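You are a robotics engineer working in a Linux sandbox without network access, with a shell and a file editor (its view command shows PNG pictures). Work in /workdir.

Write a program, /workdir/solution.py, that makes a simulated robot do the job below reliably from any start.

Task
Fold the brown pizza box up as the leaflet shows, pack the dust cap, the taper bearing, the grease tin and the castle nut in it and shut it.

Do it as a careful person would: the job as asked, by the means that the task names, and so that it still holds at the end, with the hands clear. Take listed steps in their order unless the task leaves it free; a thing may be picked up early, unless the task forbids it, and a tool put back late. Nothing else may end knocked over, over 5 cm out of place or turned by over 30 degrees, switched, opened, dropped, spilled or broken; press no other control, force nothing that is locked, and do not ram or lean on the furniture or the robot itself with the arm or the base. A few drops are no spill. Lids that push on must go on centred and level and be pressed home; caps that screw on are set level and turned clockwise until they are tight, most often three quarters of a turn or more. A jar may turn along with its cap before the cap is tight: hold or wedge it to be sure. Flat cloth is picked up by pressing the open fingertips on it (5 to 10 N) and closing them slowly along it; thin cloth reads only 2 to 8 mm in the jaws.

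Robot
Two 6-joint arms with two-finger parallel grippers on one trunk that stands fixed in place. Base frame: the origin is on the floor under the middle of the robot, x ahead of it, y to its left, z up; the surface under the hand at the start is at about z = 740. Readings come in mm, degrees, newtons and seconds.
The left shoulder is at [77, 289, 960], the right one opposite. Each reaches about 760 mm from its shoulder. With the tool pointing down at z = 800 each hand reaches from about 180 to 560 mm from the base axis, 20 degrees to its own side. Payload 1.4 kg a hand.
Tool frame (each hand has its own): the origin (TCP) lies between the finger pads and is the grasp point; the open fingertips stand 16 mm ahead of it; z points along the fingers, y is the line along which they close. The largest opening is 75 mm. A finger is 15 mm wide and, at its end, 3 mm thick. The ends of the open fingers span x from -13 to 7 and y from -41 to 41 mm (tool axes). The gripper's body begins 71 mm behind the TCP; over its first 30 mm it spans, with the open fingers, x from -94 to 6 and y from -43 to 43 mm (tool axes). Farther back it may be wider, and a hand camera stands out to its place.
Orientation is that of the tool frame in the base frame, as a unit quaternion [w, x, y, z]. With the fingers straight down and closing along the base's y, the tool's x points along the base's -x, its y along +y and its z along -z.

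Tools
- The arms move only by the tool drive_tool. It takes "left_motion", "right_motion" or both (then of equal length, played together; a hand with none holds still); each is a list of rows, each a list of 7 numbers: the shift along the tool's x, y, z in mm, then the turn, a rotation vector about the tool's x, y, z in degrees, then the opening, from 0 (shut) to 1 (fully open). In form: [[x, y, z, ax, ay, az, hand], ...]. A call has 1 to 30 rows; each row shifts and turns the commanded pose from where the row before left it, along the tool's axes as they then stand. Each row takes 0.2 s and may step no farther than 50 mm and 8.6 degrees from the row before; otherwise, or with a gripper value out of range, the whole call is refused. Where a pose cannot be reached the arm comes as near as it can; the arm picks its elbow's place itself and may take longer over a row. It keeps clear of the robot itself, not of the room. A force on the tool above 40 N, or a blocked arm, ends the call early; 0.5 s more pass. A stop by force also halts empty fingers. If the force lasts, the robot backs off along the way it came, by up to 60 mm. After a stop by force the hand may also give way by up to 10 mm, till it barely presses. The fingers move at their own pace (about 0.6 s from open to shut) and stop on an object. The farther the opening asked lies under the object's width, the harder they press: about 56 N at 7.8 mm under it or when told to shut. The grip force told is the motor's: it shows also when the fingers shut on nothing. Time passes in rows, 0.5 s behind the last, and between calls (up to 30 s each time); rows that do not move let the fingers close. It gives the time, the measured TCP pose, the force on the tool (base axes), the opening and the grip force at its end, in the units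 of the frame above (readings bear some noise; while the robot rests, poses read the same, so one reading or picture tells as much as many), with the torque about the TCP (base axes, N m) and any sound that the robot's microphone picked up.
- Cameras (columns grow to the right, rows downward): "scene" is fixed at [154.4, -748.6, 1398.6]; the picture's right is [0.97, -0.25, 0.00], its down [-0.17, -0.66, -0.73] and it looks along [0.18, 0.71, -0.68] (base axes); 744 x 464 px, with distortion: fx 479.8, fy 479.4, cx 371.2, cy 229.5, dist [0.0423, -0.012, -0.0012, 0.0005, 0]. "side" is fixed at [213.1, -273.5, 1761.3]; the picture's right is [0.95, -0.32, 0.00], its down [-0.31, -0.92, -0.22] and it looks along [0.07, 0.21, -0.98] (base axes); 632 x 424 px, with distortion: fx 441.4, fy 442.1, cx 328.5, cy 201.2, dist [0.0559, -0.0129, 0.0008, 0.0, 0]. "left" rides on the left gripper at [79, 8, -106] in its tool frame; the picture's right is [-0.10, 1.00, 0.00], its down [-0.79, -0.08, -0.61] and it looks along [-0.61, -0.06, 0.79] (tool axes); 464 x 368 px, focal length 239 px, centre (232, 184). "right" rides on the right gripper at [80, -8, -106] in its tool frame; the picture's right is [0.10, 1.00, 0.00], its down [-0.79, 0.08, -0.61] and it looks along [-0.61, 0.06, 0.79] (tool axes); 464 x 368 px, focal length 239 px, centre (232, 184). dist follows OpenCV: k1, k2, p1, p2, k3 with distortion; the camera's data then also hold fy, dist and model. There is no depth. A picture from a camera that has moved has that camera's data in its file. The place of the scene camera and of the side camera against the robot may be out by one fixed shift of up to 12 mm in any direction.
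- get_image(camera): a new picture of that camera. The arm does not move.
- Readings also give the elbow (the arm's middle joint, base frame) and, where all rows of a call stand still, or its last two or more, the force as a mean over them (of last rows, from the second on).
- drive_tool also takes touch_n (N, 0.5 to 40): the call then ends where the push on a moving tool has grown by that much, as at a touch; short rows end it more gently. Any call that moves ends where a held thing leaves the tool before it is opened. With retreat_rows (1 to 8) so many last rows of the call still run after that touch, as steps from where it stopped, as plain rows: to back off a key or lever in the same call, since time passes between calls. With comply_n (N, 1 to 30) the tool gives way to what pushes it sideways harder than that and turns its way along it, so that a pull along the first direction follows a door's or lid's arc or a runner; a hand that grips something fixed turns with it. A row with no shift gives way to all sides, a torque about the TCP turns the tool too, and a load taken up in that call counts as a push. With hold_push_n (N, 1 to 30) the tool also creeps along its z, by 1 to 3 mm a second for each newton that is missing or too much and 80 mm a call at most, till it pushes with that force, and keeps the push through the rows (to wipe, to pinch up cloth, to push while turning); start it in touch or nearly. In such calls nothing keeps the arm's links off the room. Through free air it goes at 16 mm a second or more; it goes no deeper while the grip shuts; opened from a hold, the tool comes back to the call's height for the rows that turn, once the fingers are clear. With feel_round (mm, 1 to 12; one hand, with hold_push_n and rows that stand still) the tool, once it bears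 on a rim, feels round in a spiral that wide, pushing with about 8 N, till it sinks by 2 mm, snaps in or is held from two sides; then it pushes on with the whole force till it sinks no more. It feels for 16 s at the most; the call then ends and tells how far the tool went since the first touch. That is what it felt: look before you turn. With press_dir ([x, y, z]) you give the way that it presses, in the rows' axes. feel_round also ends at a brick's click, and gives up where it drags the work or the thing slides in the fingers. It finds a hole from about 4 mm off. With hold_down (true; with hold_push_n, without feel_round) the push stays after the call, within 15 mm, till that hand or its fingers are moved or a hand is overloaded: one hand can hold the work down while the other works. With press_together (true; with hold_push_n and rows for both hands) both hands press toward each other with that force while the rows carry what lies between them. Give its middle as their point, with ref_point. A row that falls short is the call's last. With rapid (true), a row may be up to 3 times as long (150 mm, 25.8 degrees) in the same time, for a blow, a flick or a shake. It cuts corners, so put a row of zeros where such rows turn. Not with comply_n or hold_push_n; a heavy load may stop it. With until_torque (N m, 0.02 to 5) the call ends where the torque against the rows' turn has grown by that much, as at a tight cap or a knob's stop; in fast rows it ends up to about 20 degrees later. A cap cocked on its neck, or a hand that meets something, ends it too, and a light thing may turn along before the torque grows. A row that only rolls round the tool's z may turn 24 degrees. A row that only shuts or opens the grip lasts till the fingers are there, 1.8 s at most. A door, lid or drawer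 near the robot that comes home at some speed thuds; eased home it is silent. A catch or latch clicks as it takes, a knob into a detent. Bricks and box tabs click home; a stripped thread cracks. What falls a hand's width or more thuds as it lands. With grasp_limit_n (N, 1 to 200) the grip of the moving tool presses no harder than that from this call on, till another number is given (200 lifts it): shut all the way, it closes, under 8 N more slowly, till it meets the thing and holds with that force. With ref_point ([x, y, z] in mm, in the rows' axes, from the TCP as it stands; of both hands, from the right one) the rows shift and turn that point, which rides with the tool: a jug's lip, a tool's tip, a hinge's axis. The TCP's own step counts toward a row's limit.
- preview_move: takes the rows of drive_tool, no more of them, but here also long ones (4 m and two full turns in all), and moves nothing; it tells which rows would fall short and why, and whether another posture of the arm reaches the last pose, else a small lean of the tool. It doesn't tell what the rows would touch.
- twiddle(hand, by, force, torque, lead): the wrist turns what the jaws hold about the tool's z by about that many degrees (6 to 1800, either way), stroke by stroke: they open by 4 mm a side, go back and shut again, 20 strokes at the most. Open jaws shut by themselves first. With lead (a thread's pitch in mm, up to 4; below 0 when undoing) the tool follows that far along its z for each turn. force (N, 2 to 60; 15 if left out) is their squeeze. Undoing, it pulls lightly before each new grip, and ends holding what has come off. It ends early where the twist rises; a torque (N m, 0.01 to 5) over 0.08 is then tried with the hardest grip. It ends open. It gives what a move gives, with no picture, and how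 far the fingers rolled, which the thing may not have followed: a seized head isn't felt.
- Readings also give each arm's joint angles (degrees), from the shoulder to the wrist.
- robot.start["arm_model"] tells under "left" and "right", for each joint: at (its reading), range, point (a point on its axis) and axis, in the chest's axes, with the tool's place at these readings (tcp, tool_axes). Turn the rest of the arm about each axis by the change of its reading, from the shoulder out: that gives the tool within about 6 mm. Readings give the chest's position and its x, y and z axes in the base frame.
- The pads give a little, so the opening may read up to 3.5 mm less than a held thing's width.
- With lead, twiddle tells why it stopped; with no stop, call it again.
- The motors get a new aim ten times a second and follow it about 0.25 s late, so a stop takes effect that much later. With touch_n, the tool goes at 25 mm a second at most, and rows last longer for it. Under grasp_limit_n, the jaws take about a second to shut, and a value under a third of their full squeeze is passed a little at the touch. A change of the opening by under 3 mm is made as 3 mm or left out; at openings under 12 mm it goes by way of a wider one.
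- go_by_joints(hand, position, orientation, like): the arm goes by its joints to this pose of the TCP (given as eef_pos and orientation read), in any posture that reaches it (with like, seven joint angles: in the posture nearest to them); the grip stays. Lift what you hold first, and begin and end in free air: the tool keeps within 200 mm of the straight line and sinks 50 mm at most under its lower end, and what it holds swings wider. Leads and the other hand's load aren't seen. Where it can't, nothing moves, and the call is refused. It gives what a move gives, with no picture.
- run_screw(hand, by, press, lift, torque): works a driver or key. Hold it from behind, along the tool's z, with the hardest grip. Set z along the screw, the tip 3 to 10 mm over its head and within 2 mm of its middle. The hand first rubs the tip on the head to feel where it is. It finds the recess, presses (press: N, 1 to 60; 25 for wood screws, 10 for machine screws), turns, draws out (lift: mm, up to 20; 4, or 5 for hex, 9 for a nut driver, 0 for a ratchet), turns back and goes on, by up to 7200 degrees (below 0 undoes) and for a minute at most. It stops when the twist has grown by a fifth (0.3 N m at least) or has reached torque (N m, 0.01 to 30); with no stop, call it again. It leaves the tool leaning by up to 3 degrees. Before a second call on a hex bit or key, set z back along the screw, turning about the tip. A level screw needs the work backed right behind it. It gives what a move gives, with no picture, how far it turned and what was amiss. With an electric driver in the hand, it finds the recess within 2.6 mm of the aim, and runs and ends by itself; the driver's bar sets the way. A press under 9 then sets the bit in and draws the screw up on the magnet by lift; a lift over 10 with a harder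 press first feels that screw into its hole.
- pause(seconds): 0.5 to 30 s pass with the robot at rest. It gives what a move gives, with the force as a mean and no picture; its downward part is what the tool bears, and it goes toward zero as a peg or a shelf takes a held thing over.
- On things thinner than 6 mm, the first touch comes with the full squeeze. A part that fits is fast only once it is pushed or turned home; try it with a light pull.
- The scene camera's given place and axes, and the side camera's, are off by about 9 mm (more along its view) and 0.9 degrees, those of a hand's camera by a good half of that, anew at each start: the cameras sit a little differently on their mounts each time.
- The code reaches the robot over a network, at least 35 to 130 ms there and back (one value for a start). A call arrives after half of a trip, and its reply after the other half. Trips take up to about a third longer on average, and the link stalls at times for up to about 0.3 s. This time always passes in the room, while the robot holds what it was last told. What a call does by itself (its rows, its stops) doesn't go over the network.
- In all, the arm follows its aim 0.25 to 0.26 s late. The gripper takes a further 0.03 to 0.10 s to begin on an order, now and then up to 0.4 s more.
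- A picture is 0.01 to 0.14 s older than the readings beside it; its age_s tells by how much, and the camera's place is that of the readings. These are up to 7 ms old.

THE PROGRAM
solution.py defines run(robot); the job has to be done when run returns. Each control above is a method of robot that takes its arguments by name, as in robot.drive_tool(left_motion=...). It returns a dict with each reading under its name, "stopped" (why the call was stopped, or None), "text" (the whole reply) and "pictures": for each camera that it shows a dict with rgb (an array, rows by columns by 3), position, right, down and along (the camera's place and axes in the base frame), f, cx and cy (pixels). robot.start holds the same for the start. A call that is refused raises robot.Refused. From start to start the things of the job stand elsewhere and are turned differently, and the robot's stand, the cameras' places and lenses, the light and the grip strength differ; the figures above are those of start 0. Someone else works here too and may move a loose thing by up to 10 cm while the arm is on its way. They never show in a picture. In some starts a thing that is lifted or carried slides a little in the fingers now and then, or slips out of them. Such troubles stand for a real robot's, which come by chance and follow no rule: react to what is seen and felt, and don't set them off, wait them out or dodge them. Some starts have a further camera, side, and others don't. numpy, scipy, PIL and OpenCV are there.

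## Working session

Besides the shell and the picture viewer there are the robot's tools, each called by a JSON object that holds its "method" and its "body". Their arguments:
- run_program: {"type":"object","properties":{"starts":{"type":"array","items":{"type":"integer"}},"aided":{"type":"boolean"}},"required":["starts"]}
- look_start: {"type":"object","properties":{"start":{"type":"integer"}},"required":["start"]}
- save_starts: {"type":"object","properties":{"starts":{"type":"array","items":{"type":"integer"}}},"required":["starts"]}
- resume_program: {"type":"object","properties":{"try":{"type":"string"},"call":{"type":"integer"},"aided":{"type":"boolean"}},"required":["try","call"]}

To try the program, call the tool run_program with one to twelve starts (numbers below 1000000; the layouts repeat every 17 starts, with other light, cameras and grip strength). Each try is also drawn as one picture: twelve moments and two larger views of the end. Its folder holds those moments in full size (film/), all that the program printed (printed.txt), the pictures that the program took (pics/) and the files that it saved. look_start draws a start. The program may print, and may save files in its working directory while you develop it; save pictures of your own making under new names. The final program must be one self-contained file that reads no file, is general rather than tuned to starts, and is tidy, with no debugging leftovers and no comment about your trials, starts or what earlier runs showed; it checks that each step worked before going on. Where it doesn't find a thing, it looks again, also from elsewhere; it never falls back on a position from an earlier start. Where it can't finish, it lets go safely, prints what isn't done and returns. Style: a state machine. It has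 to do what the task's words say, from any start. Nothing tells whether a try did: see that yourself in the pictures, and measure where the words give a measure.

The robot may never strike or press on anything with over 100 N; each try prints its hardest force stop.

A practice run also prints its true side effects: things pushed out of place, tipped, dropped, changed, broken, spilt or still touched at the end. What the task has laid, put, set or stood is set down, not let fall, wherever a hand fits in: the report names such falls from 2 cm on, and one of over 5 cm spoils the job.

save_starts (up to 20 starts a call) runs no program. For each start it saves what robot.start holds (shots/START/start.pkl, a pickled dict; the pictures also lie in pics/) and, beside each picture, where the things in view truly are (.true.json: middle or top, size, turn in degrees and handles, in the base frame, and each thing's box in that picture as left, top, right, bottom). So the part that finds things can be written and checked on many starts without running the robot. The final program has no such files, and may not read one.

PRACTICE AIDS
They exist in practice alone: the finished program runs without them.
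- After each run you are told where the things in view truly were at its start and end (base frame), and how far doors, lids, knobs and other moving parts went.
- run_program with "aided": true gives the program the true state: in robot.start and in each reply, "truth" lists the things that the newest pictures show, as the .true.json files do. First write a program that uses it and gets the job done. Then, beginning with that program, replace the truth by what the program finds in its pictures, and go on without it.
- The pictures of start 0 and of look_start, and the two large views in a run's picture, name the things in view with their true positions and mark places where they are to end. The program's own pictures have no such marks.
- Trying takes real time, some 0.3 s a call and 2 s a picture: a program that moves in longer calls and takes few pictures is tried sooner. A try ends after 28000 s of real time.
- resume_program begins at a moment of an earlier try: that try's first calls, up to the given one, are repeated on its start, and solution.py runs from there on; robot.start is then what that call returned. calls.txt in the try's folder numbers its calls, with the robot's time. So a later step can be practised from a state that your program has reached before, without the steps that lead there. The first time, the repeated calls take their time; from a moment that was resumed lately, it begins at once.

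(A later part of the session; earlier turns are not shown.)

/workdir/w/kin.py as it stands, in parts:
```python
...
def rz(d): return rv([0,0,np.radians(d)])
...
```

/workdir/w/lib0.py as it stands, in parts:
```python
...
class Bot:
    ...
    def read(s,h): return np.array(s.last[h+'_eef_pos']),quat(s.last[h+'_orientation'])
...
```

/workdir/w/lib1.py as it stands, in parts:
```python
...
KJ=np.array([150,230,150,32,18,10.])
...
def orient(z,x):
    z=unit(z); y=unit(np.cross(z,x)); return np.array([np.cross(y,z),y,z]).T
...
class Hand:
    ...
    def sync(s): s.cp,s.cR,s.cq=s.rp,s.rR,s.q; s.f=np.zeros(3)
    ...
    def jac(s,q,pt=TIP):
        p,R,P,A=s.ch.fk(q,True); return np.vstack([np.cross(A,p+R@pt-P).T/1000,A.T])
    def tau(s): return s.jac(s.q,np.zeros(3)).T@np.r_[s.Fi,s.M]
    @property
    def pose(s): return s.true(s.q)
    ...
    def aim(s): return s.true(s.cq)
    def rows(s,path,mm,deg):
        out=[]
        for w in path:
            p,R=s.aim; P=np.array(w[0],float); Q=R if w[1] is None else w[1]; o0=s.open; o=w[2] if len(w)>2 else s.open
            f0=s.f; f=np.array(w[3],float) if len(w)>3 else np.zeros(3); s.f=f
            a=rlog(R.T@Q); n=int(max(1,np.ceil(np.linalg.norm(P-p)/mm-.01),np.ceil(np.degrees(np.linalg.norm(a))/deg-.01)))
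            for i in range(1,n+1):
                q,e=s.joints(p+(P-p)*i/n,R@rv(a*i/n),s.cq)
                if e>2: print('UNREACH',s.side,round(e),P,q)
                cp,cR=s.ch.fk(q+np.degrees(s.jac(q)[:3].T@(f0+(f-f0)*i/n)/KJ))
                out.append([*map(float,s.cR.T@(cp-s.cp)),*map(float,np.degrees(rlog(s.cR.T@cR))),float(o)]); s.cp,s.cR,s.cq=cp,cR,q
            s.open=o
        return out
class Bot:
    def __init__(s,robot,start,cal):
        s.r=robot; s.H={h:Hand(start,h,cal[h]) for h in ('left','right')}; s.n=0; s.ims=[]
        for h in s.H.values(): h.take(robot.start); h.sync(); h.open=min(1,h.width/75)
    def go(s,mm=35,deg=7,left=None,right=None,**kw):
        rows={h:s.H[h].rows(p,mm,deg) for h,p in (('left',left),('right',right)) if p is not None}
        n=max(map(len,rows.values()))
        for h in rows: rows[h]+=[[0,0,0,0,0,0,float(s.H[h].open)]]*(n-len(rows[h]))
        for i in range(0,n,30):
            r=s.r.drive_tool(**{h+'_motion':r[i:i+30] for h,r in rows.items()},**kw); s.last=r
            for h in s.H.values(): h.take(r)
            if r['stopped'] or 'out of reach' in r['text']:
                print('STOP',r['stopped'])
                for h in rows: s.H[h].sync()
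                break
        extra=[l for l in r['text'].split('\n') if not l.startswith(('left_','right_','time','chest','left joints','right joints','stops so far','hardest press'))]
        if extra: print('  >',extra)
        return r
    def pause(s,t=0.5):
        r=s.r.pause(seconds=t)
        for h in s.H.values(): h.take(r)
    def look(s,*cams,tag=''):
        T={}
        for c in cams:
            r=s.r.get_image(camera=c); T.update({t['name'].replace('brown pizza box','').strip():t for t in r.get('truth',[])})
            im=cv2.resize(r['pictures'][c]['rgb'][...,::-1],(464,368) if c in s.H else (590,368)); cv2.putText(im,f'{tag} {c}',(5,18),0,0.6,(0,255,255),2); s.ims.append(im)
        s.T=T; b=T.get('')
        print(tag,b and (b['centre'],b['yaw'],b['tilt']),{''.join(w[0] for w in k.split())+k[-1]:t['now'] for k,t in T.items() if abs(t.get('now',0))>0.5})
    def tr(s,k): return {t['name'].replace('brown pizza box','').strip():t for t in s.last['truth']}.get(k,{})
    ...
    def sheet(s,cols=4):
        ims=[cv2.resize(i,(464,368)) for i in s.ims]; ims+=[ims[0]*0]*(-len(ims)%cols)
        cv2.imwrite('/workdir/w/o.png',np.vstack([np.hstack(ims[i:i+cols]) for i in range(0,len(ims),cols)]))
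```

{"method": "run_program", "body": {"starts": [7], "aided": true}}

```text
start 7: the program crashed; ended at 34 s after 23 calls; force stops 0; side effects: none; picture: runs/021_start7/film.png
truly, at the start (base frame, mm): brown pizza box middle [433.0, -53.0, 741.0], turned 0.0 degrees; dust cap middle [291.0, -372.0, 749.0], turned -15.0 degrees; brown pizza box inside top [433.0, -51.0, 743.0], turned 0.0 degrees; taper bearing middle [398.0, -391.0, 749.0], turned -2.0 degrees; grease tin middle [548.0, 400.0, 749.0], turned -127.0 degrees; castle nut middle [306.0, 323.0, 749.0], turned 110.0 degrees; brown pizza box left front ear middle [323.0, -167.0, 741.0], turned to -0.0 degrees (shut 90.0, open 0.0); brown pizza box wall top middle [433.0, -196.0, 741.0], turned to -0.0 degrees (shut 90.0, open 0.0); brown pizza box front wall middle [433.0, -168.0, 741.0], turned to -0.0 degrees (shut 90.0, open 0.0); brown pizza box inner wall middle [432.0, -225.0, 741.0], turned to -0.0 degrees (shut 90.0, open 0.0); brown pizza box left side middle [323.0, -52.0, 741.0], turned to 0.0 degrees (shut 90.0, open 0.0); brown pizza box left back ear middle [324.0, 62.0, 741.0], turned to 0.0 degrees (shut 90.0, open 0.0); brown pizza box right front ear middle [542.0, -168.0, 741.0], turned to -0.0 degrees (shut 90.0, open 0.0); brown pizza box left lid wing middle [335.0, 175.0, 741.0], turned to 0.0 degrees (shut 90.0, open 0.0); brown pizza box back wall middle [434.0, 62.0, 741.0], turned to -0.0 degrees (shut 90.0, open 0.0); brown pizza box right side middle [543.0, -53.0, 741.0], turned to 0.0 degrees (shut 90.0, open 0.0)
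truly, at the end (base frame, mm): brown pizza box middle [435.0, -52.0, 742.0], turned 0.0 degrees; dust cap middle [291.0, -372.0, 749.0], turned -15.0 degrees; brown pizza box inside top [435.0, -50.0, 743.0], turned 0.0 degrees; taper bearing middle [398.0, -391.0, 749.0], turned -2.0 degrees; grease tin middle [548.0, 400.0, 749.0], turned -127.0 degrees; castle nut middle [306.0, 323.0, 749.0], turned 110.0 degrees; brown pizza box left side middle [326.0, -53.0, 747.0], turned to 12.0 degrees (shut 90.0, open 0.0); brown pizza box left front ear middle [327.0, -168.0, 747.0], turned to -0.0 degrees (shut 90.0, open 0.0); brown pizza box left lid wing middle [334.0, 175.0, 742.0], turned to 0.0 degrees (shut 90.0, open 0.0); brown pizza box front wall middle [436.0, -167.0, 742.0], turned to 0.0 degrees (shut 90.0, open 0.0); brown pizza box left back ear middle [325.0, 61.0, 747.0], turned to 0.0 degrees (shut 90.0, open 0.0); brown pizza box wall top middle [436.0, -196.0, 742.0], turned to -0.0 degrees (shut 90.0, open 0.0); brown pizza box lid middle [433.0, 172.0, 742.0], turned to -0.0 degrees (shut 90.0, open 0.0); brown pizza box inner wall middle [436.0, -224.0, 742.0], turned to -0.0 degrees (shut 90.0, open 0.0); brown pizza box back wall middle [434.0, 63.0, 742.0], turned to 0.0 degrees (shut 90.0, open 0.0); brown pizza box lid flap middle [432.0, 277.0, 742.0], turned to 0.0 degrees (shut 90.0, open 0.0)
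truly, parts that move: brown pizza box left front ear turns from 90 (shut) to 0 (open) degrees: -0 at the start, -0 to -0 on the way, -0 at the end; brown pizza box wall top turns from 90 (shut) to 0 (open) degrees: -0 at the start, -0 to -0 on the way, -0 at the end; brown pizza box front wall turns from 90 (shut) to 0 (open) degrees: -0 at the start, -0 to -0 on the way, 0 at the end; brown pizza box inner wall turns from 90 (shut) to 0 (open) degrees: -0 at the start, -0 to -0 on the way, -0 at the end; brown pizza box left side turns from 90 (shut) to 0 (open) degrees: 0 at the start, 0 to 39.8 on the way, 12 at the end; brown pizza box left back ear turns from 90 (shut) to 0 (open) degrees: 0 at the start, 0 to 0 on the way, 0 at the end; brown pizza box right front ear turns from 90 (shut) to 0 (open) degrees: -0 at the start, -0 to -0 on the way, -0 at the end; brown pizza box left lid wing turns from 90 (shut) to 0 (open) degrees: 0 at the start, 0 to 0 on the way, 0 at the end
 ([433.0, -53.0, 741.0], 0.0, 0) {}

VAR left side 20 17 68 0.0
(-0.0 ov2.2 in-7 w59 f17 z21) (5.2 ov2.2 in-7 w59 f17 z24) (11.3 ov2.3 in-7 w58 f17 z24) (16.3 ov2.4 in-7 w58 f17 z25) (20.6 ov2.5 in-6 w58 f16 z25) (6.7 ov-7.8 in-1 w38 f0 z22) rest 6.7

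VAR left side 28 20 68 6.7
(7.9 ov8.5 in1 w52 f26 z27) (12.2 ov8.3 in6 w48 f27 z27) (16.9 ov8.5 in6 w48 f27 z28) (21.0 ov8.7 in6 w48 f27 z28) (25.0 ov8.6 in5 w48 f26 z27) (31.4 ov8.9 in4 w47 f26 z25) (39.8 ov9.4 in3 w46 f29 z25) STOP None
  > ['right hand out of reach, approached as far as the arm can: row 2 (row 2: joint 4 at its end (1 is at the shoulder); short by 28.0 mm and 2.0 degrees)']
rest 12.0
Traceback (most recent call last):
  File "solution.py", line 27, in run
    pinch('right front ear',[105,-86,0],[0,-1,0],[-1,0,0],59,lim,11,14,73,(3,8,14,22,30,40,50))
    ~~~~~^^^^^^^^^^^^^^^^^^^^^^^^^^^^^^^^^^^^^^^^^^^^^^^^^^^^^^^^^^^^^^^^^^^^^^^^^^^^^^^^^^^^^^
  File "solution.py", line 6, in pinch
    d=np.array(d,float); o[:2]=b.tr('')['centre'][:2]; th=b.tr(name)['now']; print('\nVAR',name,lim,f,g0,th)
                                                          ~~~~~~~~~~^^^^^^^
KeyError: 'now'
```

```bash
cd /workdir
cat > solution.py <<'E'
import sys; sys.path.insert(0,'/workdir/w')
from lib1 import *
def run(robot):
    b=Bot(robot,*pickle.load(open('/workdir/w/cal7.pkl','rb'))); o=np.array([435,-52,740.]); L,Rr=b.H['left'],b.H['right']
    def pr(t): print(t,b.tr('left side').get('now'),b.tr('')['centre'][0],Rr.F,(Rr.pose[0]-o)[::2])
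    b.go(right=[(Rr.pose[0]+[-30,0,10],None,0)]*3,grasp_limit_n=200); Rr.sync()
    RR=orient([.4,0,-1],[0,-1,0]); RL=orient([0,-0.7,-1],[0,1,0])
    b.go(right=[(o+[-145,-40,60],RR,0),(o+[-145,-40,6],RR,0)]);b.go(left=[(o+[-10,75,60],RL,0),(o+[-10,75,8],RL,0)])
    b.go(mm=3,left=[(o+[-10,75,3],RL,0)]+[(o+[-10,75,3],RL,0,(0,0,-17))]*2,right=[(o+[-145,-40,1],RR,0)]*2); b.look('right',tag='a'); pr('a')
    P=lambda u,z:(o+[u,-40,z],RR,0)
    def rest(u,z):
        b.go(mm=10,right=[P(-135,min(z,15))]*2); pr('   REST')
    for u,z in ((-125,2),(-115,8),(-105,16),(-95,24)): b.go(mm=5,right=[P(u,z)]); pr((u,z))
    rest(u,8)
    for u,z in ((-95,24),(-85,32),(-72,36)): b.go(mm=8,right=[P(u,z)]); pr((u,z))
    b.look('right',tag='b'); rest(u,z)
    b.go(mm=8,right=[P(-95,24),P(-72,36)]); b.pause(10); pr('held 10 s'); rest(u,z)
    for u,z in ((-72,36),(-58,36),(-45,32),(-35,26)): b.go(mm=8,right=[P(u,z)]); pr((u,z))
    b.look('right',tag='c'); b.go(mm=8,right=[P(-72,36)]); rest(u,z)
    b.pause(10); pr('10s'); b.look('right','scene',tag='rel')
    b.sheet()
E
```

```text
(no output)
```

{"method": "resume_program", "body": {"try": "021_start7", "call": 23, "aided": true}}

```text
start 7: the program ran to its end; ended at 91 s after 28 calls; force stops 0; side effects: kit box is still touched; picture: runs/022_start7/film.png
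truly, at the start (base frame, mm): brown pizza box middle [433.0, -53.0, 741.0], turned 0.0 degrees; dust cap middle [291.0, -372.0, 749.0], turned -15.0 degrees; brown pizza box inside top [433.0, -51.0, 743.0], turned 0.0 degrees; taper bearing middle [398.0, -391.0, 749.0], turned -2.0 degrees; grease tin middle [548.0, 400.0, 749.0], turned -127.0 degrees; castle nut middle [306.0, 323.0, 749.0], turned 110.0 degrees; brown pizza box left front ear middle [323.0, -167.0, 741.0], turned to -0.0 degrees (shut 90.0, open 0.0); brown pizza box wall top middle [433.0, -196.0, 741.0], turned to -0.0 degrees (shut 90.0, open 0.0); brown pizza box front wall middle [433.0, -168.0, 741.0], turned to -0.0 degrees (shut 90.0, open 0.0); brown pizza box inner wall middle [432.0, -225.0, 741.0], turned to -0.0 degrees (shut 90.0, open 0.0); brown pizza box left side middle [323.0, -52.0, 741.0], turned to 0.0 degrees (shut 90.0, open 0.0); brown pizza box left back ear middle [324.0, 62.0, 741.0], turned to 0.0 degrees (shut 90.0, open 0.0); brown pizza box right front ear middle [542.0, -168.0, 741.0], turned to -0.0 degrees (shut 90.0, open 0.0); brown pizza box left lid wing middle [335.0, 175.0, 741.0], turned to 0.0 degrees (shut 90.0, open 0.0); brown pizza box back wall middle [434.0, 62.0, 741.0], turned to -0.0 degrees (shut 90.0, open 0.0); brown pizza box right side middle [543.0, -53.0, 741.0], turned to 0.0 degrees (shut 90.0, open 0.0)
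truly, at the end (base frame, mm): brown pizza box middle [445.0, -58.0, 741.0], turned 4.0 degrees; dust cap middle [291.0, -372.0, 749.0], turned -15.0 degrees; brown pizza box inside top [445.0, -57.0, 743.0], turned 4.0 degrees; taper bearing middle [398.0, -391.0, 749.0], turned -2.0 degrees; grease tin middle [548.0, 400.0, 749.0], turned -127.0 degrees; castle nut middle [306.0, 323.0, 749.0], turned 110.0 degrees; brown pizza box back wall middle [437.0, 56.0, 742.0], turned to 0.0 degrees (shut 90.0, open 0.0); brown pizza box left side middle [336.0, -66.0, 749.0], turned to 16.5 degrees (shut 90.0, open 0.0); brown pizza box left front ear middle [344.0, -180.0, 749.0], turned to -0.0 degrees (shut 90.0, open 0.0); brown pizza box left back ear middle [329.0, 48.0, 749.0], turned to 0.0 degrees (shut 90.0, open 0.0); brown pizza box right back ear middle [546.0, 63.0, 742.0], turned to 0.0 degrees (shut 90.0, open 0.0); brown pizza box lid middle [430.0, 165.0, 742.0], turned to -0.0 degrees (shut 90.0, open 0.0); brown pizza box right side middle [554.0, -51.0, 742.0], turned to 0.0 degrees (shut 90.0, open 0.0); brown pizza box left lid wing middle [331.0, 162.0, 742.0], turned to 0.0 degrees (shut 90.0, open 0.0); brown pizza box front wall middle [452.0, -173.0, 742.0], turned to 0.0 degrees (shut 90.0, open 0.0); brown pizza box right lid wing middle [529.0, 175.0, 742.0], turned to 0.0 degrees (shut 90.0, open 0.0)
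truly, parts that move: brown pizza box left front ear turns from 90 (shut) to 0 (open) degrees: -0 at the start, -0 to -0 on the way, -0 at the end; brown pizza box wall top turns from 90 (shut) to 0 (open) degrees: -0 at the start, -0 to -0 on the way, -0 at the end; brown pizza box front wall turns from 90 (shut) to 0 (open) degrees: -0 at the start, -0 to -0 on the way, 0 at the end; brown pizza box inner wall turns from 90 (shut) to 0 (open) degrees: -0 at the start, -0 to -0 on the way, -0 at the end; brown pizza box left side turns from 90 (shut) to 0 (open) degrees: 0 at the start, 0 to 39.8 on the way, 16.5 at the end; brown pizza box left back ear turns from 90 (shut) to 0 (open) degrees: 0 at the start, 0 to 0 on the way, 0 at the end; brown pizza box right front ear turns from 90 (shut) to 0 (open) degrees: -0 at the start, -0 to -0 on the way, -0 at the end; brown pizza box left lid wing turns from 90 (shut) to 0 (open) degrees: 0 at the start, 0 to 0 on the way, 0 at the end
a ([435.0, -52.0, 741.0], 1.0, 0) {'lse': 12.0}
a 12.0 435.0 [-0.6  0.9  2. ] [-146.5    2.9]
(-125, 2) 9.3 435.0 [-8.2 -1.1  3.1] [-133.5    0.8]
(-115, 8) 11.7 437.0 [-5.3  1.6 -1.1] [-130.4    3.3]
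(-105, 16) 18.2 442.0 [-6.2 -0.2 -2.1] [-123.7    9. ]
(-95, 24) 27.4 444.0 [-7.1 -1.4 -2.4] [-118.2   17. ]
   REST 17.0 444.0 [ 2.   1.8 -1.7] [-136.3    8.9]
(-95, 24) 16.5 444.0 [-0.4 -0.4 -0.4] [-95.8  25.2]
(-85, 32) 16.5 444.0 [-0.2  0.5 -3.7] [-85.  33.]
(-72, 36) 16.5 444.0 [-1.6 -1.   1.4] [-71.6  38.7]
b ([444.0, -56.0, 741.0], 4.0, 0) {'lse': 16.5}
   REST 16.5 444.0 [ 2.1  1.7 -1.8] [-136.1   15.8]
held 10 s 16.5 444.0 [-0.8 -0.2 -0. ] [-72.   37.9]
   REST 16.5 444.0 [-0.8 -2.2 -0.2] [-137.7   14.7]
(-72, 36) 16.5 445.0 [-2.1 -1.1 -0.9] [-72.   38.3]
(-58, 36) 16.5 445.0 [-3.2 -2.1  1.8] [-57.9  38.1]
(-45, 32) 16.5 445.0 [-2.1 -2.1  0.9] [-46.6  33.3]
(-35, 26) 16.5 445.0 [-3.8 -2.4  1.1] [-37.2  27.7]
c ([445.0, -58.0, 741.0], 4.0, 0) {'lse': 16.5}
   REST 16.5 445.0 [-1.1 -3.4  1.6] [-136.1   15.4]
10s 16.5 445.0 [-0.2 -1.2  0.4] [-135.9   15.5]
rel ([445.0, -58.0, 741.0], 4.0, 0) {'lse': 16.5}
```

```bash
cd /workdir
cat > w/ex.py <<'E'
from lib1 import *
S=lambda d:np.sin(np.radians(d)); C=lambda d:np.cos(np.radians(d))
class Ex(Bot):
    def __init__(s,robot,resume=False):
        Bot.__init__(s,robot,*pickle.load(open('/workdir/w/cal7.pkl','rb'))); s.L,s.R=s.H['left'],s.H['right']; s.last=robot.start; s.K={}; s.upd(robot.start)
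    def upd(s,r): s.K.update({t['name'].replace('brown pizza box','').strip():t for t in r.get('truth',[])})
    def ang(s,k): s.upd(s.last); return s.K.get(k,{}).get('now',np.nan)
    def frame(s):
        s.upd(s.last); b=s.K['']; s.o=np.r_[b['centre'][:2],740.]; s.B=rz(b['yaw'])
    def P(s,*p): return s.o+s.B@np.array(p,float)
    def O(s,z,x): return s.B@orient(z,x)
    def show(s,*cams,tag=''):
        for c in cams:
            r=s.r.get_image(camera=c); s.upd(r); s.last=r
            im=cv2.resize(r['pictures'][c]['rgb'][...,::-1],(464,368)); cv2.putText(im,f'{tag} {c}',(5,18),0,0.6,(0,255,255),2); s.ims.append(im)
    def state(s,tag=''):
        s.upd(s.last); b=s.K['']; print(tag,b['centre'],b['yaw'],b['tilt'],{''.join(w[0] for w in k.split())+k[-1]:t['now'] for k,t in s.K.items() if abs(t.get('now',0))>1.5})
    def pinch(s,h,name,pt,d,xd,ln,stages=3,lim=14,f=22,T=28,over=14,a=16):
        H=s.H[h]; s.frame(); d=s.B@np.array(d,float); xd=s.B@np.array(xd,float); hp=s.P(*pt); go=lambda path,**k:s.go(**{h:path},**k)
        def W(a,z,t,g,f=0,op=None):
            R=orient(d*np.tan(np.radians(t))+[0,0,-1],xd); y=R[:,1]*np.sign(R[:,1]@d)
            return (hp-a*d+[0,0,z]+y*g/2,R,(g if op is None else op)/75,(0,0,-f))
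        def inner():
            p,R=H.pose; return -(p-R[:,1]*np.sign(R[:,1]@d)*H.width/2-hp)@d
        def pr(t): print(f"{t}({s.ang(name):.1f} a{inner():.0f} w{H.width:.0f} f{s.last[h+'_finger_force']:.0f} z{H.F[2]:.0f})",end=' ')
        def gs(th,t,a):
            c=np.array([a+ln*C(th)+1.5*S(th),ln*S(th)-1.5*C(th)-1.5]); return c@[C(t),S(t)],c@[-S(t),C(t)]
        g0=a+ln+3
        go([W(a,60,-4,g0)]); go([W(a,8,-4,g0),W(a,3,-4,g0)]+[W(a,3,-4,g0,6)]*2+[W(a,3,-3,g0,f-5)]*2,mm=8)
        th=0;t0=-3
        for k in range(stages):
            g=gs(th,t0,a)[0]
            go([W(a,3,t0,g,f-4,0)]*4,grasp_limit_n=lim); pr('closed'); a=inner(); s0=gs(th,t0,a)[1]; path=[]
            for t in np.arange(t0+3,T+1,3):
                while gs(th,t,a)[1]<s0 and th<90: th+=.25
                path.append(W(a,3,t,gs(th,t,a)[0],f,0))
            go(path); pr(f'rolled{th:.0f}'); a=inner(); th-=11; t0=0
            g=min(75,gs(th,t,a)[0]+10); g2=min(75,gs(th,0,a)[0]+8)
            go([W(a,3,t,g,8)]*2+[W(a,3,0,g2,8)]); pr('back')
            if th>50: break
        if over is not None:
            path=[W(a,3,t,gs(x,t,a)[0],f-4,gs(x,t,a)[0]-4) for x,t in zip(np.linspace(th,90+over,9),np.interp(range(9),[0,3,8],[0,0,over]))]
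            go(path+path[-1:]*2); pr('over'); s.show(h,tag=name)
            a=inner(); g=H.width
            go([W(a,5,over,g+16)]*2); pr('open'); go([W(a,60,0,g+25)],mm=15)
        else: go([W(a,60,0,75)],mm=15)
        print(); s.state(name)
E
cat > solution.py <<'E'
import sys; sys.path.insert(0,'/workdir/w')
from ex import *
def run(robot):
    b=Ex(robot); b.frame()
    b.go(left=[([330,180,850],orient([0,-0.5,-1],[0,1,0]),1)],right=[(b.P(-100,-50,100),orient([0,0,-1],[0,-1,0]),1)]); b.show('right')
    b.pinch('right','left side',[-84,-55,0],[-1,0,0],[0,-1,0],51)
    R=orient([0,0,-1],[0,-1,0]); b.frame()
    b.go(right=[(b.P(0,-10,70),R,1),(b.P(0,-10,8),R,1)]); b.go(mm=3,right=[(b.P(0,-10,3),R,1)]+[(b.P(0,-10,3),R,1,(0,0,-7))]*2)
    b.go(mm=10,right=[(b.P(-55,-10,3),R,1,(0,0,-7))]*2+[(b.P(-55,-10,3),R,1)]); b.go(right=[(b.P(-55,-10,70),R,1)]); b.show('right'); b.state('drag')
    b.pinch('right','right side',[84,-55,0],[1,0,0],[0,-1,0],51)
    b.show('right','scene'); b.sheet()
E
```

```text
(no output)
```

{"method": "run_program", "body": {"starts": [7], "aided": true}}

```text
start 7: the program crashed; ended at 28 s after 14 calls; force stops 0; side effects: kit box left side is still touched; picture: runs/023_start7/film.png
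truly, at the start (base frame, mm): brown pizza box middle [433.0, -53.0, 741.0], turned 0.0 degrees; dust cap middle [291.0, -372.0, 749.0], turned -15.0 degrees; brown pizza box inside top [433.0, -51.0, 743.0], turned 0.0 degrees; taper bearing middle [398.0, -391.0, 749.0], turned -2.0 degrees; grease tin middle [548.0, 400.0, 749.0], turned -127.0 degrees; castle nut middle [306.0, 323.0, 749.0], turned 110.0 degrees; brown pizza box left front ear middle [323.0, -167.0, 741.0], turned to -0.0 degrees (shut 90.0, open 0.0); brown pizza box wall top middle [433.0, -196.0, 741.0], turned to -0.0 degrees (shut 90.0, open 0.0); brown pizza box front wall middle [433.0, -168.0, 741.0], turned to -0.0 degrees (shut 90.0, open 0.0); brown pizza box inner wall middle [432.0, -225.0, 741.0], turned to -0.0 degrees (shut 90.0, open 0.0); brown pizza box left side middle [323.0, -52.0, 741.0], turned to 0.0 degrees (shut 90.0, open 0.0); brown pizza box left back ear middle [324.0, 62.0, 741.0], turned to 0.0 degrees (shut 90.0, open 0.0); brown pizza box right front ear middle [542.0, -168.0, 741.0], turned to -0.0 degrees (shut 90.0, open 0.0); brown pizza box left lid wing middle [335.0, 175.0, 741.0], turned to 0.0 degrees (shut 90.0, open 0.0); brown pizza box back wall middle [434.0, 62.0, 741.0], turned to -0.0 degrees (shut 90.0, open 0.0); brown pizza box right side middle [543.0, -53.0, 741.0], turned to 0.0 degrees (shut 90.0, open 0.0)
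truly, at the end (base frame, mm): brown pizza box middle [415.0, -58.0, 747.0], turned -2.0 degrees; dust cap middle [291.0, -372.0, 749.0], turned -15.0 degrees; brown pizza box inside top [415.0, -56.0, 748.0], turned -2.0 degrees; taper bearing middle [398.0, -391.0, 749.0], turned -2.0 degrees; grease tin middle [548.0, 400.0, 749.0], turned -127.0 degrees; castle nut middle [306.0, 323.0, 749.0], turned 110.0 degrees; brown pizza box left side middle [306.0, -53.0, 741.0], turned to 3.7 degrees (shut 90.0, open 0.0); brown pizza box left front ear middle [302.0, -168.0, 742.0], turned to 0.2 degrees (shut 90.0, open 0.0); brown pizza box left lid wing middle [325.0, 174.0, 743.0], turned to 0.5 degrees (shut 90.0, open 0.0); brown pizza box front wall middle [411.0, -172.0, 747.0], turned to 0.9 degrees (shut 90.0, open 0.0); brown pizza box wall top middle [410.0, -201.0, 748.0], turned to -0.0 degrees (shut 90.0, open 0.0); brown pizza box lid middle [424.0, 166.0, 750.0], turned to -0.0 degrees (shut 90.0, open 0.0); brown pizza box inner wall middle [409.0, -230.0, 748.0], turned to -0.0 degrees (shut 90.0, open 0.0); brown pizza box lid flap middle [428.0, 271.0, 752.0], turned to -0.0 degrees (shut 90.0, open 0.0); brown pizza box left back ear middle [311.0, 61.0, 742.0], turned to 0.0 degrees (shut 90.0, open 0.0); brown pizza box back wall middle [420.0, 57.0, 747.0], turned to 1.2 degrees (shut 90.0, open 0.0)
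truly, parts that move: brown pizza box left front ear turns from 90 (shut) to 0 (open) degrees: -0 at the start, -0 to 0.2 on the way, 0.2 at the end; brown pizza box wall top turns from 90 (shut) to 0 (open) degrees: -0 at the start, -0 to -0 on the way, -0 at the end; brown pizza box front wall turns from 90 (shut) to 0 (open) degrees: -0 at the start, -0 to 0.9 on the way, 0.9 at the end; brown pizza box inner wall turns from 90 (shut) to 0 (open) degrees: -0 at the start, -0 to -0 on the way, -0 at the end; brown pizza box left side turns from 90 (shut) to 0 (open) degrees: 0 at the start, 0 to 10.9 on the way, 3.7 at the end; brown pizza box left back ear turns from 90 (shut) to 0 (open) degrees: 0 at the start, 0 to 0 on the way, 0 at the end; brown pizza box right front ear turns from 90 (shut) to 0 (open) degrees: -0 at the start, -0 to -0 on the way, -0 at the end; brown pizza box left lid wing turns from 90 (shut) to 0 (open) degrees: 0 at the start, 0 to 0.5 on the way, 0.5 at the end
closed(0.0 a5 w59 f11 z22) rolled33(10.9 a-5 w8 f0 z16) back(2.6 a-8 w50 f0 z6) closed(2.4 a-13 w36 f4 z23) rolled42(4.0 a-21 w0 f0 z16) back(4.4 a-25 w32 f0 z11) closed(3.9 a-31 w13 f6 z24) rolled41(3.7 a-35 w0 f1 z19) back(3.7 a-36 w19 f0 z11) Traceback (most recent call last):
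  File "<frozen runpy>", line 203, in _run_module_as_main
  File "<frozen runpy>", line 88, in _run_code
  File "solution.py", line 6, in run
    b.pinch('right','left side',[-84,-55,0],[-1,0,0],[0,-1,0],51)
    ~~~~~~~^^^^^^^^^^^^^^^^^^^^^^^^^^^^^^^^^^^^^^^^^^^^^^^^^^^^^^
  File "/workdir/w/ex.py", line 43, in pinch
    go(path+path[-1:]*2); pr('over'); s.show(h,tag=name)
    ~~^^^^^^^^^^^^^^^^^^
  File "/workdir/w/ex.py", line 19, in <lambda>
    H=s.H[h]; s.frame(); d=s.B@np.array(d,float); xd=s.B@np.array(xd,float); hp=s.P(*pt); go=lambda path,**k:s.go(**{h:path},**k)
                                                                                                             ~~~~^^^^^^^^^^^^^^^^
  File "/workdir/w/lib1.py", line 51, in go
    r=s.r.drive_tool(**{h+'_motion':r[i:i+30] for h,r in rows.items()},**kw); s.last=r
           ~~~~~~~~~~~~^^
Refused: -0.05368572692808842 is not a number from 0 to 1
```

```bash
cd /workdir; python3 - <<'E'
s=open('w/ex.py').read()
i=s.index("        g0=a+ln+3")
s=s[:i]+'''        for k in range(7):
            s.frame(); hp=s.P(*pt); th=s.ang(name); a=20 if th<4 else 13; t0=-2.5 if th<4 else -1
            g=gs(th,t0,a)[0]; g0=min(75,g+(3 if th<4 else 8)); print(f'\\n stage {th}',end=' ')
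            go([W(a,ln*S(th)+12,t0,g0)]); go([W(a,8,t0,g0),W(a,3,t0,g0)]+[W(a,3,t0,g0,6)]*2+[W(a,3,t0,g0,f-5)]*2,mm=10)
            if th>52: break
            go([W(a,3,t0,g,f-4,0)]*4,grasp_limit_n=lim); pr('closed'); a=inner(); s0=gs(th,t0,a)[1]; path=[]
            for t in np.arange(t0+3,(20 if th<4 else T)+1,3):
                while gs(th,t,a)[1]<s0 and th<90: th+=.25
                path.append(W(a,3,t,gs(th,t,a)[0],f,0))
            go(path); pr(f'rolled{th:.0f}'); a=inner(); g=min(75,H.width+14)
            go([W(a+2,4,t,g)]*3+[W(a+2,ln*S(th)+12,t/2,g)],mm=20)
        path=[W(a,3,t,gs(x,t,a)[0],f-4,max(0,gs(x,t,a)[0]-6)) for x,t in zip(np.linspace(th,90+over,9),np.interp(range(9),[0,3,8],[0,0,over]))]
        go(path+path[-1:]*2); pr('over'); s.show(h,tag=name)
        a=inner(); g=H.width
        go([W(a+5,5,over,g+26)]*3); pr('open'); go([W(a+5,70,0,g+30)],mm=15)
        print(); s.state(name)
'''
open('w/ex.py','w').write(s)
E
```

```text
(no output)
```

{"method": "run_program", "body": {"starts": [7], "aided": true}}

```text
start 7: the program crashed; ended at 70 s after 41 calls; force stops 0; side effects: none; picture: runs/024_start7/film.png
truly, at the start (base frame, mm): brown pizza box middle [433.0, -53.0, 741.0], turned 0.0 degrees; dust cap middle [291.0, -372.0, 749.0], turned -15.0 degrees; brown pizza box inside top [433.0, -51.0, 743.0], turned 0.0 degrees; taper bearing middle [398.0, -391.0, 749.0], turned -2.0 degrees; grease tin middle [548.0, 400.0, 749.0], turned -127.0 degrees; castle nut middle [306.0, 323.0, 749.0], turned 110.0 degrees; brown pizza box left front ear middle [323.0, -167.0, 741.0], turned to -0.0 degrees (shut 90.0, open 0.0); brown pizza box wall top middle [433.0, -196.0, 741.0], turned to -0.0 degrees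 (shut 90.0, open 0.0); brown pizza box front wall middle [433.0, -168.0, 741.0], turned to -0.0 degrees (shut 90.0, open 0.0); brown pizza box inner wall middle [432.0, -225.0, 741.0], turned to -0.0 degrees (shut 90.0, open 0.0); brown pizza box left side middle [323.0, -52.0, 741.0], turned to 0.0 degrees (shut 90.0, open 0.0); brown pizza box left back ear middle [324.0, 62.0, 741.0], turned to 0.0 degrees (shut 90.0, open 0.0); brown pizza box right front ear middle [542.0, -168.0, 741.0], turned to -0.0 degrees (shut 90.0, open 0.0); brown pizza box left lid wing middle [335.0, 175.0, 741.0], turned to 0.0 degrees (shut 90.0, open 0.0); brown pizza box back wall middle [434.0, 62.0, 741.0], turned to -0.0 degrees (shut 90.0, open 0.0); brown pizza box right side middle [543.0, -53.0, 741.0], turned to 0.0 degrees (shut 90.0, open 0.0)
truly, at the end (base frame, mm): brown pizza box middle [454.0, -51.0, 742.0], turned 3.0 degrees; dust cap middle [291.0, -372.0, 749.0], turned -15.0 degrees; brown pizza box inside top [454.0, -49.0, 743.0], turned 3.0 degrees; taper bearing middle [398.0, -391.0, 749.0], turned -2.0 degrees; grease tin middle [548.0, 400.0, 749.0], turned -127.0 degrees; castle nut middle [306.0, 323.0, 749.0], turned 110.0 degrees; brown pizza box left side middle [347.0, -57.0, 752.0], turned to 24.1 degrees (shut 90.0, open 0.0); brown pizza box left front ear middle [353.0, -172.0, 752.0], turned to -0.0 degrees (shut 90.0, open 0.0); brown pizza box left lid wing middle [343.0, 171.0, 742.0], turned to 0.1 degrees (shut 90.0, open 0.0); brown pizza box front wall middle [460.0, -166.0, 742.0], turned to 0.0 degrees (shut 90.0, open 0.0); brown pizza box wall top middle [462.0, -195.0, 742.0], turned to -0.1 degrees (shut 90.0, open 0.0); brown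 pizza box inner wall middle [463.0, -223.0, 742.0], turned to -0.0 degrees (shut 90.0, open 0.0); brown pizza box left back ear middle [341.0, 57.0, 752.0], turned to 0.0 degrees (shut 90.0, open 0.0); brown pizza box lid middle [442.0, 173.0, 742.0], turned to -0.1 degrees (shut 90.0, open 0.0); brown pizza box lid flap middle [437.0, 278.0, 742.0], turned to 0.0 degrees (shut 90.0, open 0.0); brown pizza box back wall middle [448.0, 64.0, 742.0], turned to 0.0 degrees (shut 90.0, open 0.0)
truly, parts that move: brown pizza box left front ear turns from 90 (shut) to 0 (open) degrees: -0 at the start, -0 to -0 on the way, -0 at the end; brown pizza box wall top turns from 90 (shut) to 0 (open) degrees: -0 at the start, -0.1 to -0 on the way, -0.1 at the end; brown pizza box front wall turns from 90 (shut) to 0 (open) degrees: -0 at the start, -0 to 0.1 on the way, 0 at the end; brown pizza box inner wall turns from 90 (shut) to 0 (open) degrees: -0 at the start, -0 to -0 on the way, -0 at the end; brown pizza box left side turns from 90 (shut) to 0 (open) degrees: 0 at the start, 0 to 50.8 on the way, 24.1 at the end; brown pizza box left back ear turns from 90 (shut) to 0 (open) degrees: 0 at the start, 0 to 0 on the way, 0 at the end; brown pizza box right front ear turns from 90 (shut) to 0 (open) degrees: -0 at the start, -0 to -0 on the way, -0 at the end; brown pizza box left lid wing turns from 90 (shut) to 0 (open) degrees: 0 at the start, 0 to 0.1 on the way, 0.1 at the end

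 stage 0.0 closed(0.1 a12 w66 f15 z23) rolled26(26.7 a11 w64 f12 z24) 
 stage 7.4 closed(7.6 a10 w63 f17 z23) rolled40(13.4 a4 w44 f0 z21) 
 stage 13.4 closed(13.3 a10 w61 f11 z21) rolled45(40.4 a6 w52 f2 z23) 
 stage 17.2 closed(17.4 a11 w61 f16 z21) rolled50(42.2 a3 w46 f16 z21) 
 stage 15.6 closed(15.9 a11 w61 f16 z22) rolled48(42.2 a4 w47 f11 z20) 
 stage 18.6 closed(18.6 a12 w62 f11 z22) rolled52(50.8 a8 w52 f4 z24) 
 stage 22.5 closed(22.6 a11 w60 f16 z22) rolled56(50.8 a5 w45 f16 z23) over(37.8 a7 w48 f12 z26) open(24.1 a11 w74 f0 z-1) Traceback (most recent call last):
  File "<frozen runpy>", line 203, in _run_module_as_main
  File "<frozen runpy>", line 88, in _run_code
  File "solution.py", line 6, in run
    b.pinch('right','left side',[-84,-55,0],[-1,0,0],[0,-1,0],51)
    ~~~~~~~^^^^^^^^^^^^^^^^^^^^^^^^^^^^^^^^^^^^^^^^^^^^^^^^^^^^^^
  File "/workdir/w/ex.py", line 42, in pinch
    go([W(a+5,5,over,g+26)]*3); pr('open'); go([W(a+5,70,0,g+30)],mm=15)
                                            ~~^^^^^^^^^^^^^^^^^^^^^^^^^^
  File "/workdir/w/ex.py", line 19, in <lambda>
    H=s.H[h]; s.frame(); d=s.B@np.array(d,float); xd=s.B@np.array(xd,float); hp=s.P(*pt); go=lambda path,**k:s.go(**{h:path},**k)
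                                                                                                             ~~~~^^^^^^^^^^^^^^^^
  File "/workdir/w/lib1.py", line 51, in go
    r=s.r.drive_tool(**{h+'_motion':r[i:i+30] for h,r in rows.items()},**kw); s.last=r
           ~~~~~~~~~~~~^^
Refused: 1.0413333333333332 is not a number from 0 to 1
```

```bash
cd /workdir
python3 - <<'E'
s=open('w/ex.py').read()
s=s.replace("def pinch(s,h,name,pt,d,xd,ln,stages=3,lim=14,f=22,T=28,over=14,a=16):","def pinch(s,h,name,pt,d,xd,ln,stages=((20,14,20),(13,20,45)),f=22,over=14):")
s=s.replace("for k in range(7):","for a,lim,T in stages:").replace("a=20 if th<4 else 13; ","").replace("(20 if th<4 else T)+1","T+1")
s=s.replace("(g if op is None else op)/75","np.clip((g if op is None else op)/75,0,1)").replace("and th<90: th","and th<150: th")
s=s.replace("            if th>52: break\n","")
s=s.replace("go([W(a+2,4,t,g)]*3+[W(a+2,ln*S(th)+12,t/2,g)],mm=20)","s.show(h,tag=name); go([W(a+2,4,t,g)]*3+[W(a+2,ln+12,t/2,g)],mm=20)")
i=s.index("        path=[W(a,3,t,gs(x,t,a)")
s=s[:i]+"        print(); s.state(name)\n"
open('w/ex.py','w').write(s)
E
cat > solution.py <<'E'
import sys; sys.path.insert(0,'/workdir/w')
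from ex import *
def run(robot):
    b=Ex(robot); b.frame(); R=orient([0,0,-1],[0,-1,0])
    b.go(left=[([250,250,880],orient([0,-0.3,-1],[0,1,0]),1)],right=[(b.P(0,-10,100),R,1)]); b.show('right')
    b.go(right=[(b.P(0,-10,70),R,1),(b.P(0,-10,8),R,1)]); b.go(mm=3,right=[(b.P(0,-10,3),R,1)]+[(b.P(0,-10,3),R,1,(0,0,-7))]*2)
    b.go(mm=10,right=[(b.P(-70,-10,3),R,1,(0,0,-7))]*2+[(b.P(-70,-10,3),R,1)]); b.go(right=[(b.P(-70,-10,70),R,1)]); b.show('right'); b.state('drag')
    b.pinch('right','right side',[84,-55,0],[1,0,0],[0,-1,0],51,((20,14,20),(12,22,42),(6,26,51),(5,30,57),(5,30,57),(5,30,30)))
    b.pause(20); b.show('right','scene'); b.state('20 s'); b.sheet()
E
```

```text
(no output)
```

{"method": "run_program", "body": {"starts": [7], "aided": true}}

```text
start 7: the program ran to its end; ended at 102 s after 46 calls; force stops 5, the hardest at 74 N; side effects: none; picture: runs/025_start7/film.png
truly, at the start (base frame, mm): brown pizza box middle [433.0, -53.0, 741.0], turned 0.0 degrees; dust cap middle [291.0, -372.0, 749.0], turned -15.0 degrees; brown pizza box inside top [433.0, -51.0, 743.0], turned 0.0 degrees; taper bearing middle [398.0, -391.0, 749.0], turned -2.0 degrees; grease tin middle [548.0, 400.0, 749.0], turned -127.0 degrees; castle nut middle [306.0, 323.0, 749.0], turned 110.0 degrees; brown pizza box left front ear middle [323.0, -167.0, 741.0], turned to -0.0 degrees (shut 90.0, open 0.0); brown pizza box wall top middle [433.0, -196.0, 741.0], turned to -0.0 degrees (shut 90.0, open 0.0); brown pizza box front wall middle [433.0, -168.0, 741.0], turned to -0.0 degrees (shut 90.0, open 0.0); brown pizza box inner wall middle [432.0, -225.0, 741.0], turned to -0.0 degrees (shut 90.0, open 0.0); brown pizza box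 left side middle [323.0, -52.0, 741.0], turned to 0.0 degrees (shut 90.0, open 0.0); brown pizza box left back ear middle [324.0, 62.0, 741.0], turned to 0.0 degrees (shut 90.0, open 0.0); brown pizza box right front ear middle [542.0, -168.0, 741.0], turned to -0.0 degrees (shut 90.0, open 0.0); brown pizza box left lid wing middle [335.0, 175.0, 741.0], turned to 0.0 degrees (shut 90.0, open 0.0); brown pizza box back wall middle [434.0, 62.0, 741.0], turned to -0.0 degrees (shut 90.0, open 0.0); brown pizza box right side middle [543.0, -53.0, 741.0], turned to 0.0 degrees (shut 90.0, open 0.0)
truly, at the end (base frame, mm): brown pizza box middle [451.0, -177.0, 742.0], turned -11.0 degrees; dust cap middle [291.0, -372.0, 749.0], turned -15.0 degrees; brown pizza box inside top [451.0, -175.0, 743.0], turned -11.0 degrees; taper bearing middle [398.0, -391.0, 749.0], turned -2.0 degrees; grease tin middle [548.0, 400.0, 749.0], turned -127.0 degrees; castle nut middle [306.0, 323.0, 749.0], turned 110.0 degrees; brown pizza box right side middle [558.0, -199.0, 742.0], turned to 0.0 degrees (shut 90.0, open 0.0); brown pizza box right front ear middle [535.0, -311.0, 742.0], turned to 0.8 degrees (shut 90.0, open 0.0); box leaflet middle [707.0, -145.0, 873.0], turned -94.0 degrees; brown pizza box right back ear middle [581.0, -87.0, 742.0], turned to 0.7 degrees (shut 90.0, open 0.0); brown pizza box front wall middle [428.0, -289.0, 742.0], turned to 0.0 degrees (shut 90.0, open 0.0); brown pizza box wall top middle [422.0, -318.0, 742.0], turned to 0.5 degrees (shut 90.0, open 0.0); brown pizza box back wall middle [473.0, -64.0, 742.0], turned to 0.0 degrees (shut 90.0, open 0.0); brown pizza box inner wall middle [417.0, -346.0, 742.0], turned to 0.4 degrees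 (shut 90.0, open 0.0); brown pizza box right lid wing middle [593.0, 26.0, 742.0], turned to 0.1 degrees (shut 90.0, open 0.0); brown pizza box left side middle [343.0, -155.0, 742.0], turned to 0.1 degrees (shut 90.0, open 0.0)
truly, parts that move: brown pizza box left front ear turns from 90 (shut) to 0 (open) degrees: -0 at the start, -0 to 1.2 on the way, 0.5 at the end; brown pizza box wall top turns from 90 (shut) to 0 (open) degrees: -0 at the start, -0 to 0.6 on the way, 0.5 at the end; brown pizza box front wall turns from 90 (shut) to 0 (open) degrees: -0 at the start, -0 to 0.9 on the way, 0 at the end; brown pizza box inner wall turns from 90 (shut) to 0 (open) degrees: -0 at the start, -0 to 0.4 on the way, 0.4 at the end; brown pizza box left side turns from 90 (shut) to 0 (open) degrees: 0 at the start, 0 to 0.2 on the way, 0.1 at the end; brown pizza box left back ear turns from 90 (shut) to 0 (open) degrees: 0 at the start, 0 to 0.3 on the way, 0.3 at the end; brown pizza box right front ear turns from 90 (shut) to 0 (open) degrees: -0 at the start, -0 to 1.2 on the way, 0.8 at the end; brown pizza box left lid wing turns from 90 (shut) to 0 (open) degrees: 0 at the start, 0 to 0 on the way, 0 at the end
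2  88.6 -70.4]
UNREACH right 40 [ 580.4 -191.4  741.7] [ 14.9  84.5  17.5  85.2  88.6 -70.4]
UNREACH right 20 [ 578.9 -191.3  741.8] [ 14.9  84.5  17.5  85.2  88.6 -70.3]
UNREACH right 38 [ 578.9 -191.3  741.8] [ 14.9  84.5  17.5  85.3  88.5 -70.3]
UNREACH right 20 [ 578.9 -191.3  741.8] [ 14.9  84.5  17.5  85.3  88.5 -70.3]
UNREACH right 38 [ 578.9 -191.3  741.8] [ 14.9  84.5  17.5  85.3  88.5 -70.3]
UNREACH right 20 [ 578.9 -191.3  741.8] [ 14.9  84.5  17.5  85.3  88.5 -70.3]
UNREACH right 38 [ 578.9 -191.3  741.8] [ 14.9  84.5  17.5  85.3  88.5 -70.3]
UNREACH right 20 [ 578.9 -191.3  741.8] [ 14.9  84.5  17.5  85.3  88.5 -70.3]
UNREACH right 38 [ 578.9 -191.3  741.8] [ 14.9  84.5  17.5  85.3  88.5 -70.3]
closed(0.0 a4 w6 f0 z39) UNREACH right 15 [ 579.4 -191.3  743.2] [ 15.   84.4  17.5  84.2  89.  -70.1]
UNREACH right 28 [ 579.4 -191.3  743.2] [ 15.2  84.3  17.5  83.1  89.5 -70. ]
UNREACH right 18 [ 579.3 -191.3  744.7] [ 15.5  84.1  17.5  80.9  90.4 -69.6]
UNREACH right 7 [ 579.2 -191.3  746.1] [ 15.8  84.   17.5  78.8  91.4 -69.2]
STOP stopped in row 4 (right hand): the force on the tool passed its limit at 50 N (the readings are from after the stop); the commanded pose is now the measured one
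  > ['stopped in row 4 (right hand): the force on the tool passed its limit at 50 N (the readings are from after the stop); the commanded pose is now the measured one']
rolled63(0.1 a4 w0 f0 z0) STOP stopped in row 16 (right hand): the arm was blocked (hand on something outside); the commanded pose is now the measured one
  > ['stopped in row 16 (right hand): the arm was blocked (hand on something outside); the commanded pose is now the measured one']

 stage 0.1 closed(-0.0 a-21 w8 f5 z26) STOP stopped in row 6 (right hand): the force on the tool passed its limit at 47 N (the readings are from after the stop); the commanded pose is now the measured one
  > ['stopped in row 6 (right hand): the force on the tool passed its limit at 47 N (the readings are from after the stop); the commanded pose is now the measured one']
rolled20(-0.0 a-79 w3 f0 z13) STOP stopped in row 2 (right hand): the force on the tool passed its limit at 74 N (the readings are from after the stop); the commanded pose is now the measured one
  > ['stopped in row 2 (right hand): the force on the tool passed its limit at 74 N (the readings are from after the stop); the commanded pose is now the measured one']

right side [451.0, -177.0, 742.0] -11.0 0 {}
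20 s [451.0, -177.0, 742.0] -11.0 0 {}
```

```bash
cd /workdir; grep -v UNREACH runs/025_start7/printed.txt | head -8 | cut -c1-250
```

```text
drag [393.0, -54.0, 742.0] -3.0 0 {}

 stage 0.0 closed(-0.0 a17 w68 f15 z26) STOP stopped in row 3 (right hand): the force on the tool passed its limit at 48 N (the readings are from after the stop); the commanded pose is now the measured one
  > ['stopped in row 3 (right hand): the force on the tool passed its limit at 48 N (the readings are from after the stop); the commanded pose is now the measured one']
rolled28(0.4 a10 w68 f0 z4) 
 stage 0.4 closed(0.7 a6 w59 f17 z27) STOP stopped in row 3 (right hand): the force on the tool passed its limit at 50 N (the readings are from after the stop); the commanded pose is now the measured one
  > ['stopped in row 3 (right hand): the force on the tool passed its limit at 50 N (the readings are from after the stop); the commanded pose is now the measured one']
rolled50(0.6 a-8 w56 f0 z8) 
```

```bash
cd /workdir
python3 - <<'E'
s=open('w/lib1.py').read()
s=s.replace("if e>2: print('UNREACH',s.side,round(e),P,q)","if e>3: raise RuntimeError(f'UNREACH {s.side} {round(e)} {P} {q}')")
s=s.replace("                for h in rows: s.H[h].sync()\n                break","                for h in rows: s.H[h].sync()\n                if s.strict: raise RuntimeError([l for l in r['text'].split('\\n') if 'reach' in l or 'stopped' in l])\n                break")
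s=s.replace("class Bot:\n","class Bot:\n    strict=True\n")
s=s.replace("    def tau(s)","    def Kx(s): J=s.jac(s.cq)[:3]; return np.linalg.inv(J@np.diag(1/KJ)@J.T)/1000\n    def tau(s)")
s+='''    def servo(s,n=2,press={},mm=10,gain=.7,**tg):
        """tg[h]=list of (p,R,open); keeps FF force, corrects it from the position error"""
        for i in range(n):
            s.go(mm=mm,**{h:[(*w[:3],s.H[h].f if i==0 else fs[h]) for w in (t if i==0 else t[-1:])] for h,t in tg.items()}); fs={}
            for h in tg:
                H=s.H[h]; e=H.aim[0]-H.pose[0]; K=H.Kx(); f=H.f.copy()
                if h in press: f[:2]+=gain*np.linalg.inv(np.linalg.inv(K)[:2,:2])@e[:2]; f[2]=-press[h]
                else: f+=gain*K@e
                fs[h]=f
'''
open('w/lib1.py','w').write(s)
s=open('w/ex.py').read()
s+='''def wrap(fn):
    def run(robot):
        b=Ex(robot)
        try: fn(b)
        except Exception as e:
            import traceback; print('ERR',repr(e)[:300],[f.lineno for f in traceback.extract_tb(e.__traceback__)])
        b.show('left','right','scene',tag='end'); b.state('end'); b.sheet()
    return run
'''
open('w/ex.py','w').write(s)
E
cat > solution.py <<'E'
import sys; sys.path.insert(0,'/workdir/w')
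from ex import *
@wrap
def run(b):
    L,R=b.L,b.R
    b.go(right=[(R.pose[0]+[-20,0,50],None,1)]*2,grasp_limit_n=200); R.sync(); b.show('right'); b.frame()
    RR=b.O([.4,.3,-1],[0,-1,0]); RL=b.O([.2,-.9,-1],[0,1,0])
    b.go(right=[(b.P(-150,0,60),RR,0),(b.P(-150,0,6),RR,0)]);b.go(left=[(b.P(55,0,60),RL,0),(b.P(55,0,8),RL,0)])
    b.go(mm=3,left=[(b.P(55,0,2),RL,0)]+[(b.P(55,0,2),RL,0,(0,0,-18))]*2); b.show('right',tag='a')
    an=[(b.P(55,0,2),RL,0)]
    A=lambda th,r=42:(b.P(-84-r*C(th)-4*S(th),0,max(4,1.5+r*S(th)-4*C(th))),RR,0)
    def pr(t): print(t,b.ang('left side'),b.tr('')['centre'][0],'f',R.f,'F',R.F,'e',R.aim[0]-R.pose[0],'Lf',L.f)
    cur=10
    for T in (45,75,100,125,150,170):
        for t in list(np.arange(cur,T,15))+[T]:
            b.servo(2,{'left':18},right=[A(t)],left=an)
        b.servo(3,{'left':18},right=[A(T)],left=an); pr(T); b.show('right',tag=str(T))
        cur=max(10,T*.5-15); f=R.f.copy(); ts=np.linspace(T,cur,8)
        b.go(right=[(*A(t),f*max(0,1-i/5)) for i,t in enumerate(ts)],left=[(*an[0],np.r_[L.f[:2]*max(0,1-i/5),-18]) for i in range(8)]); print('   rest',b.ang('left side')); cur=b.ang('left side')
E
```

```text
(no output)
```

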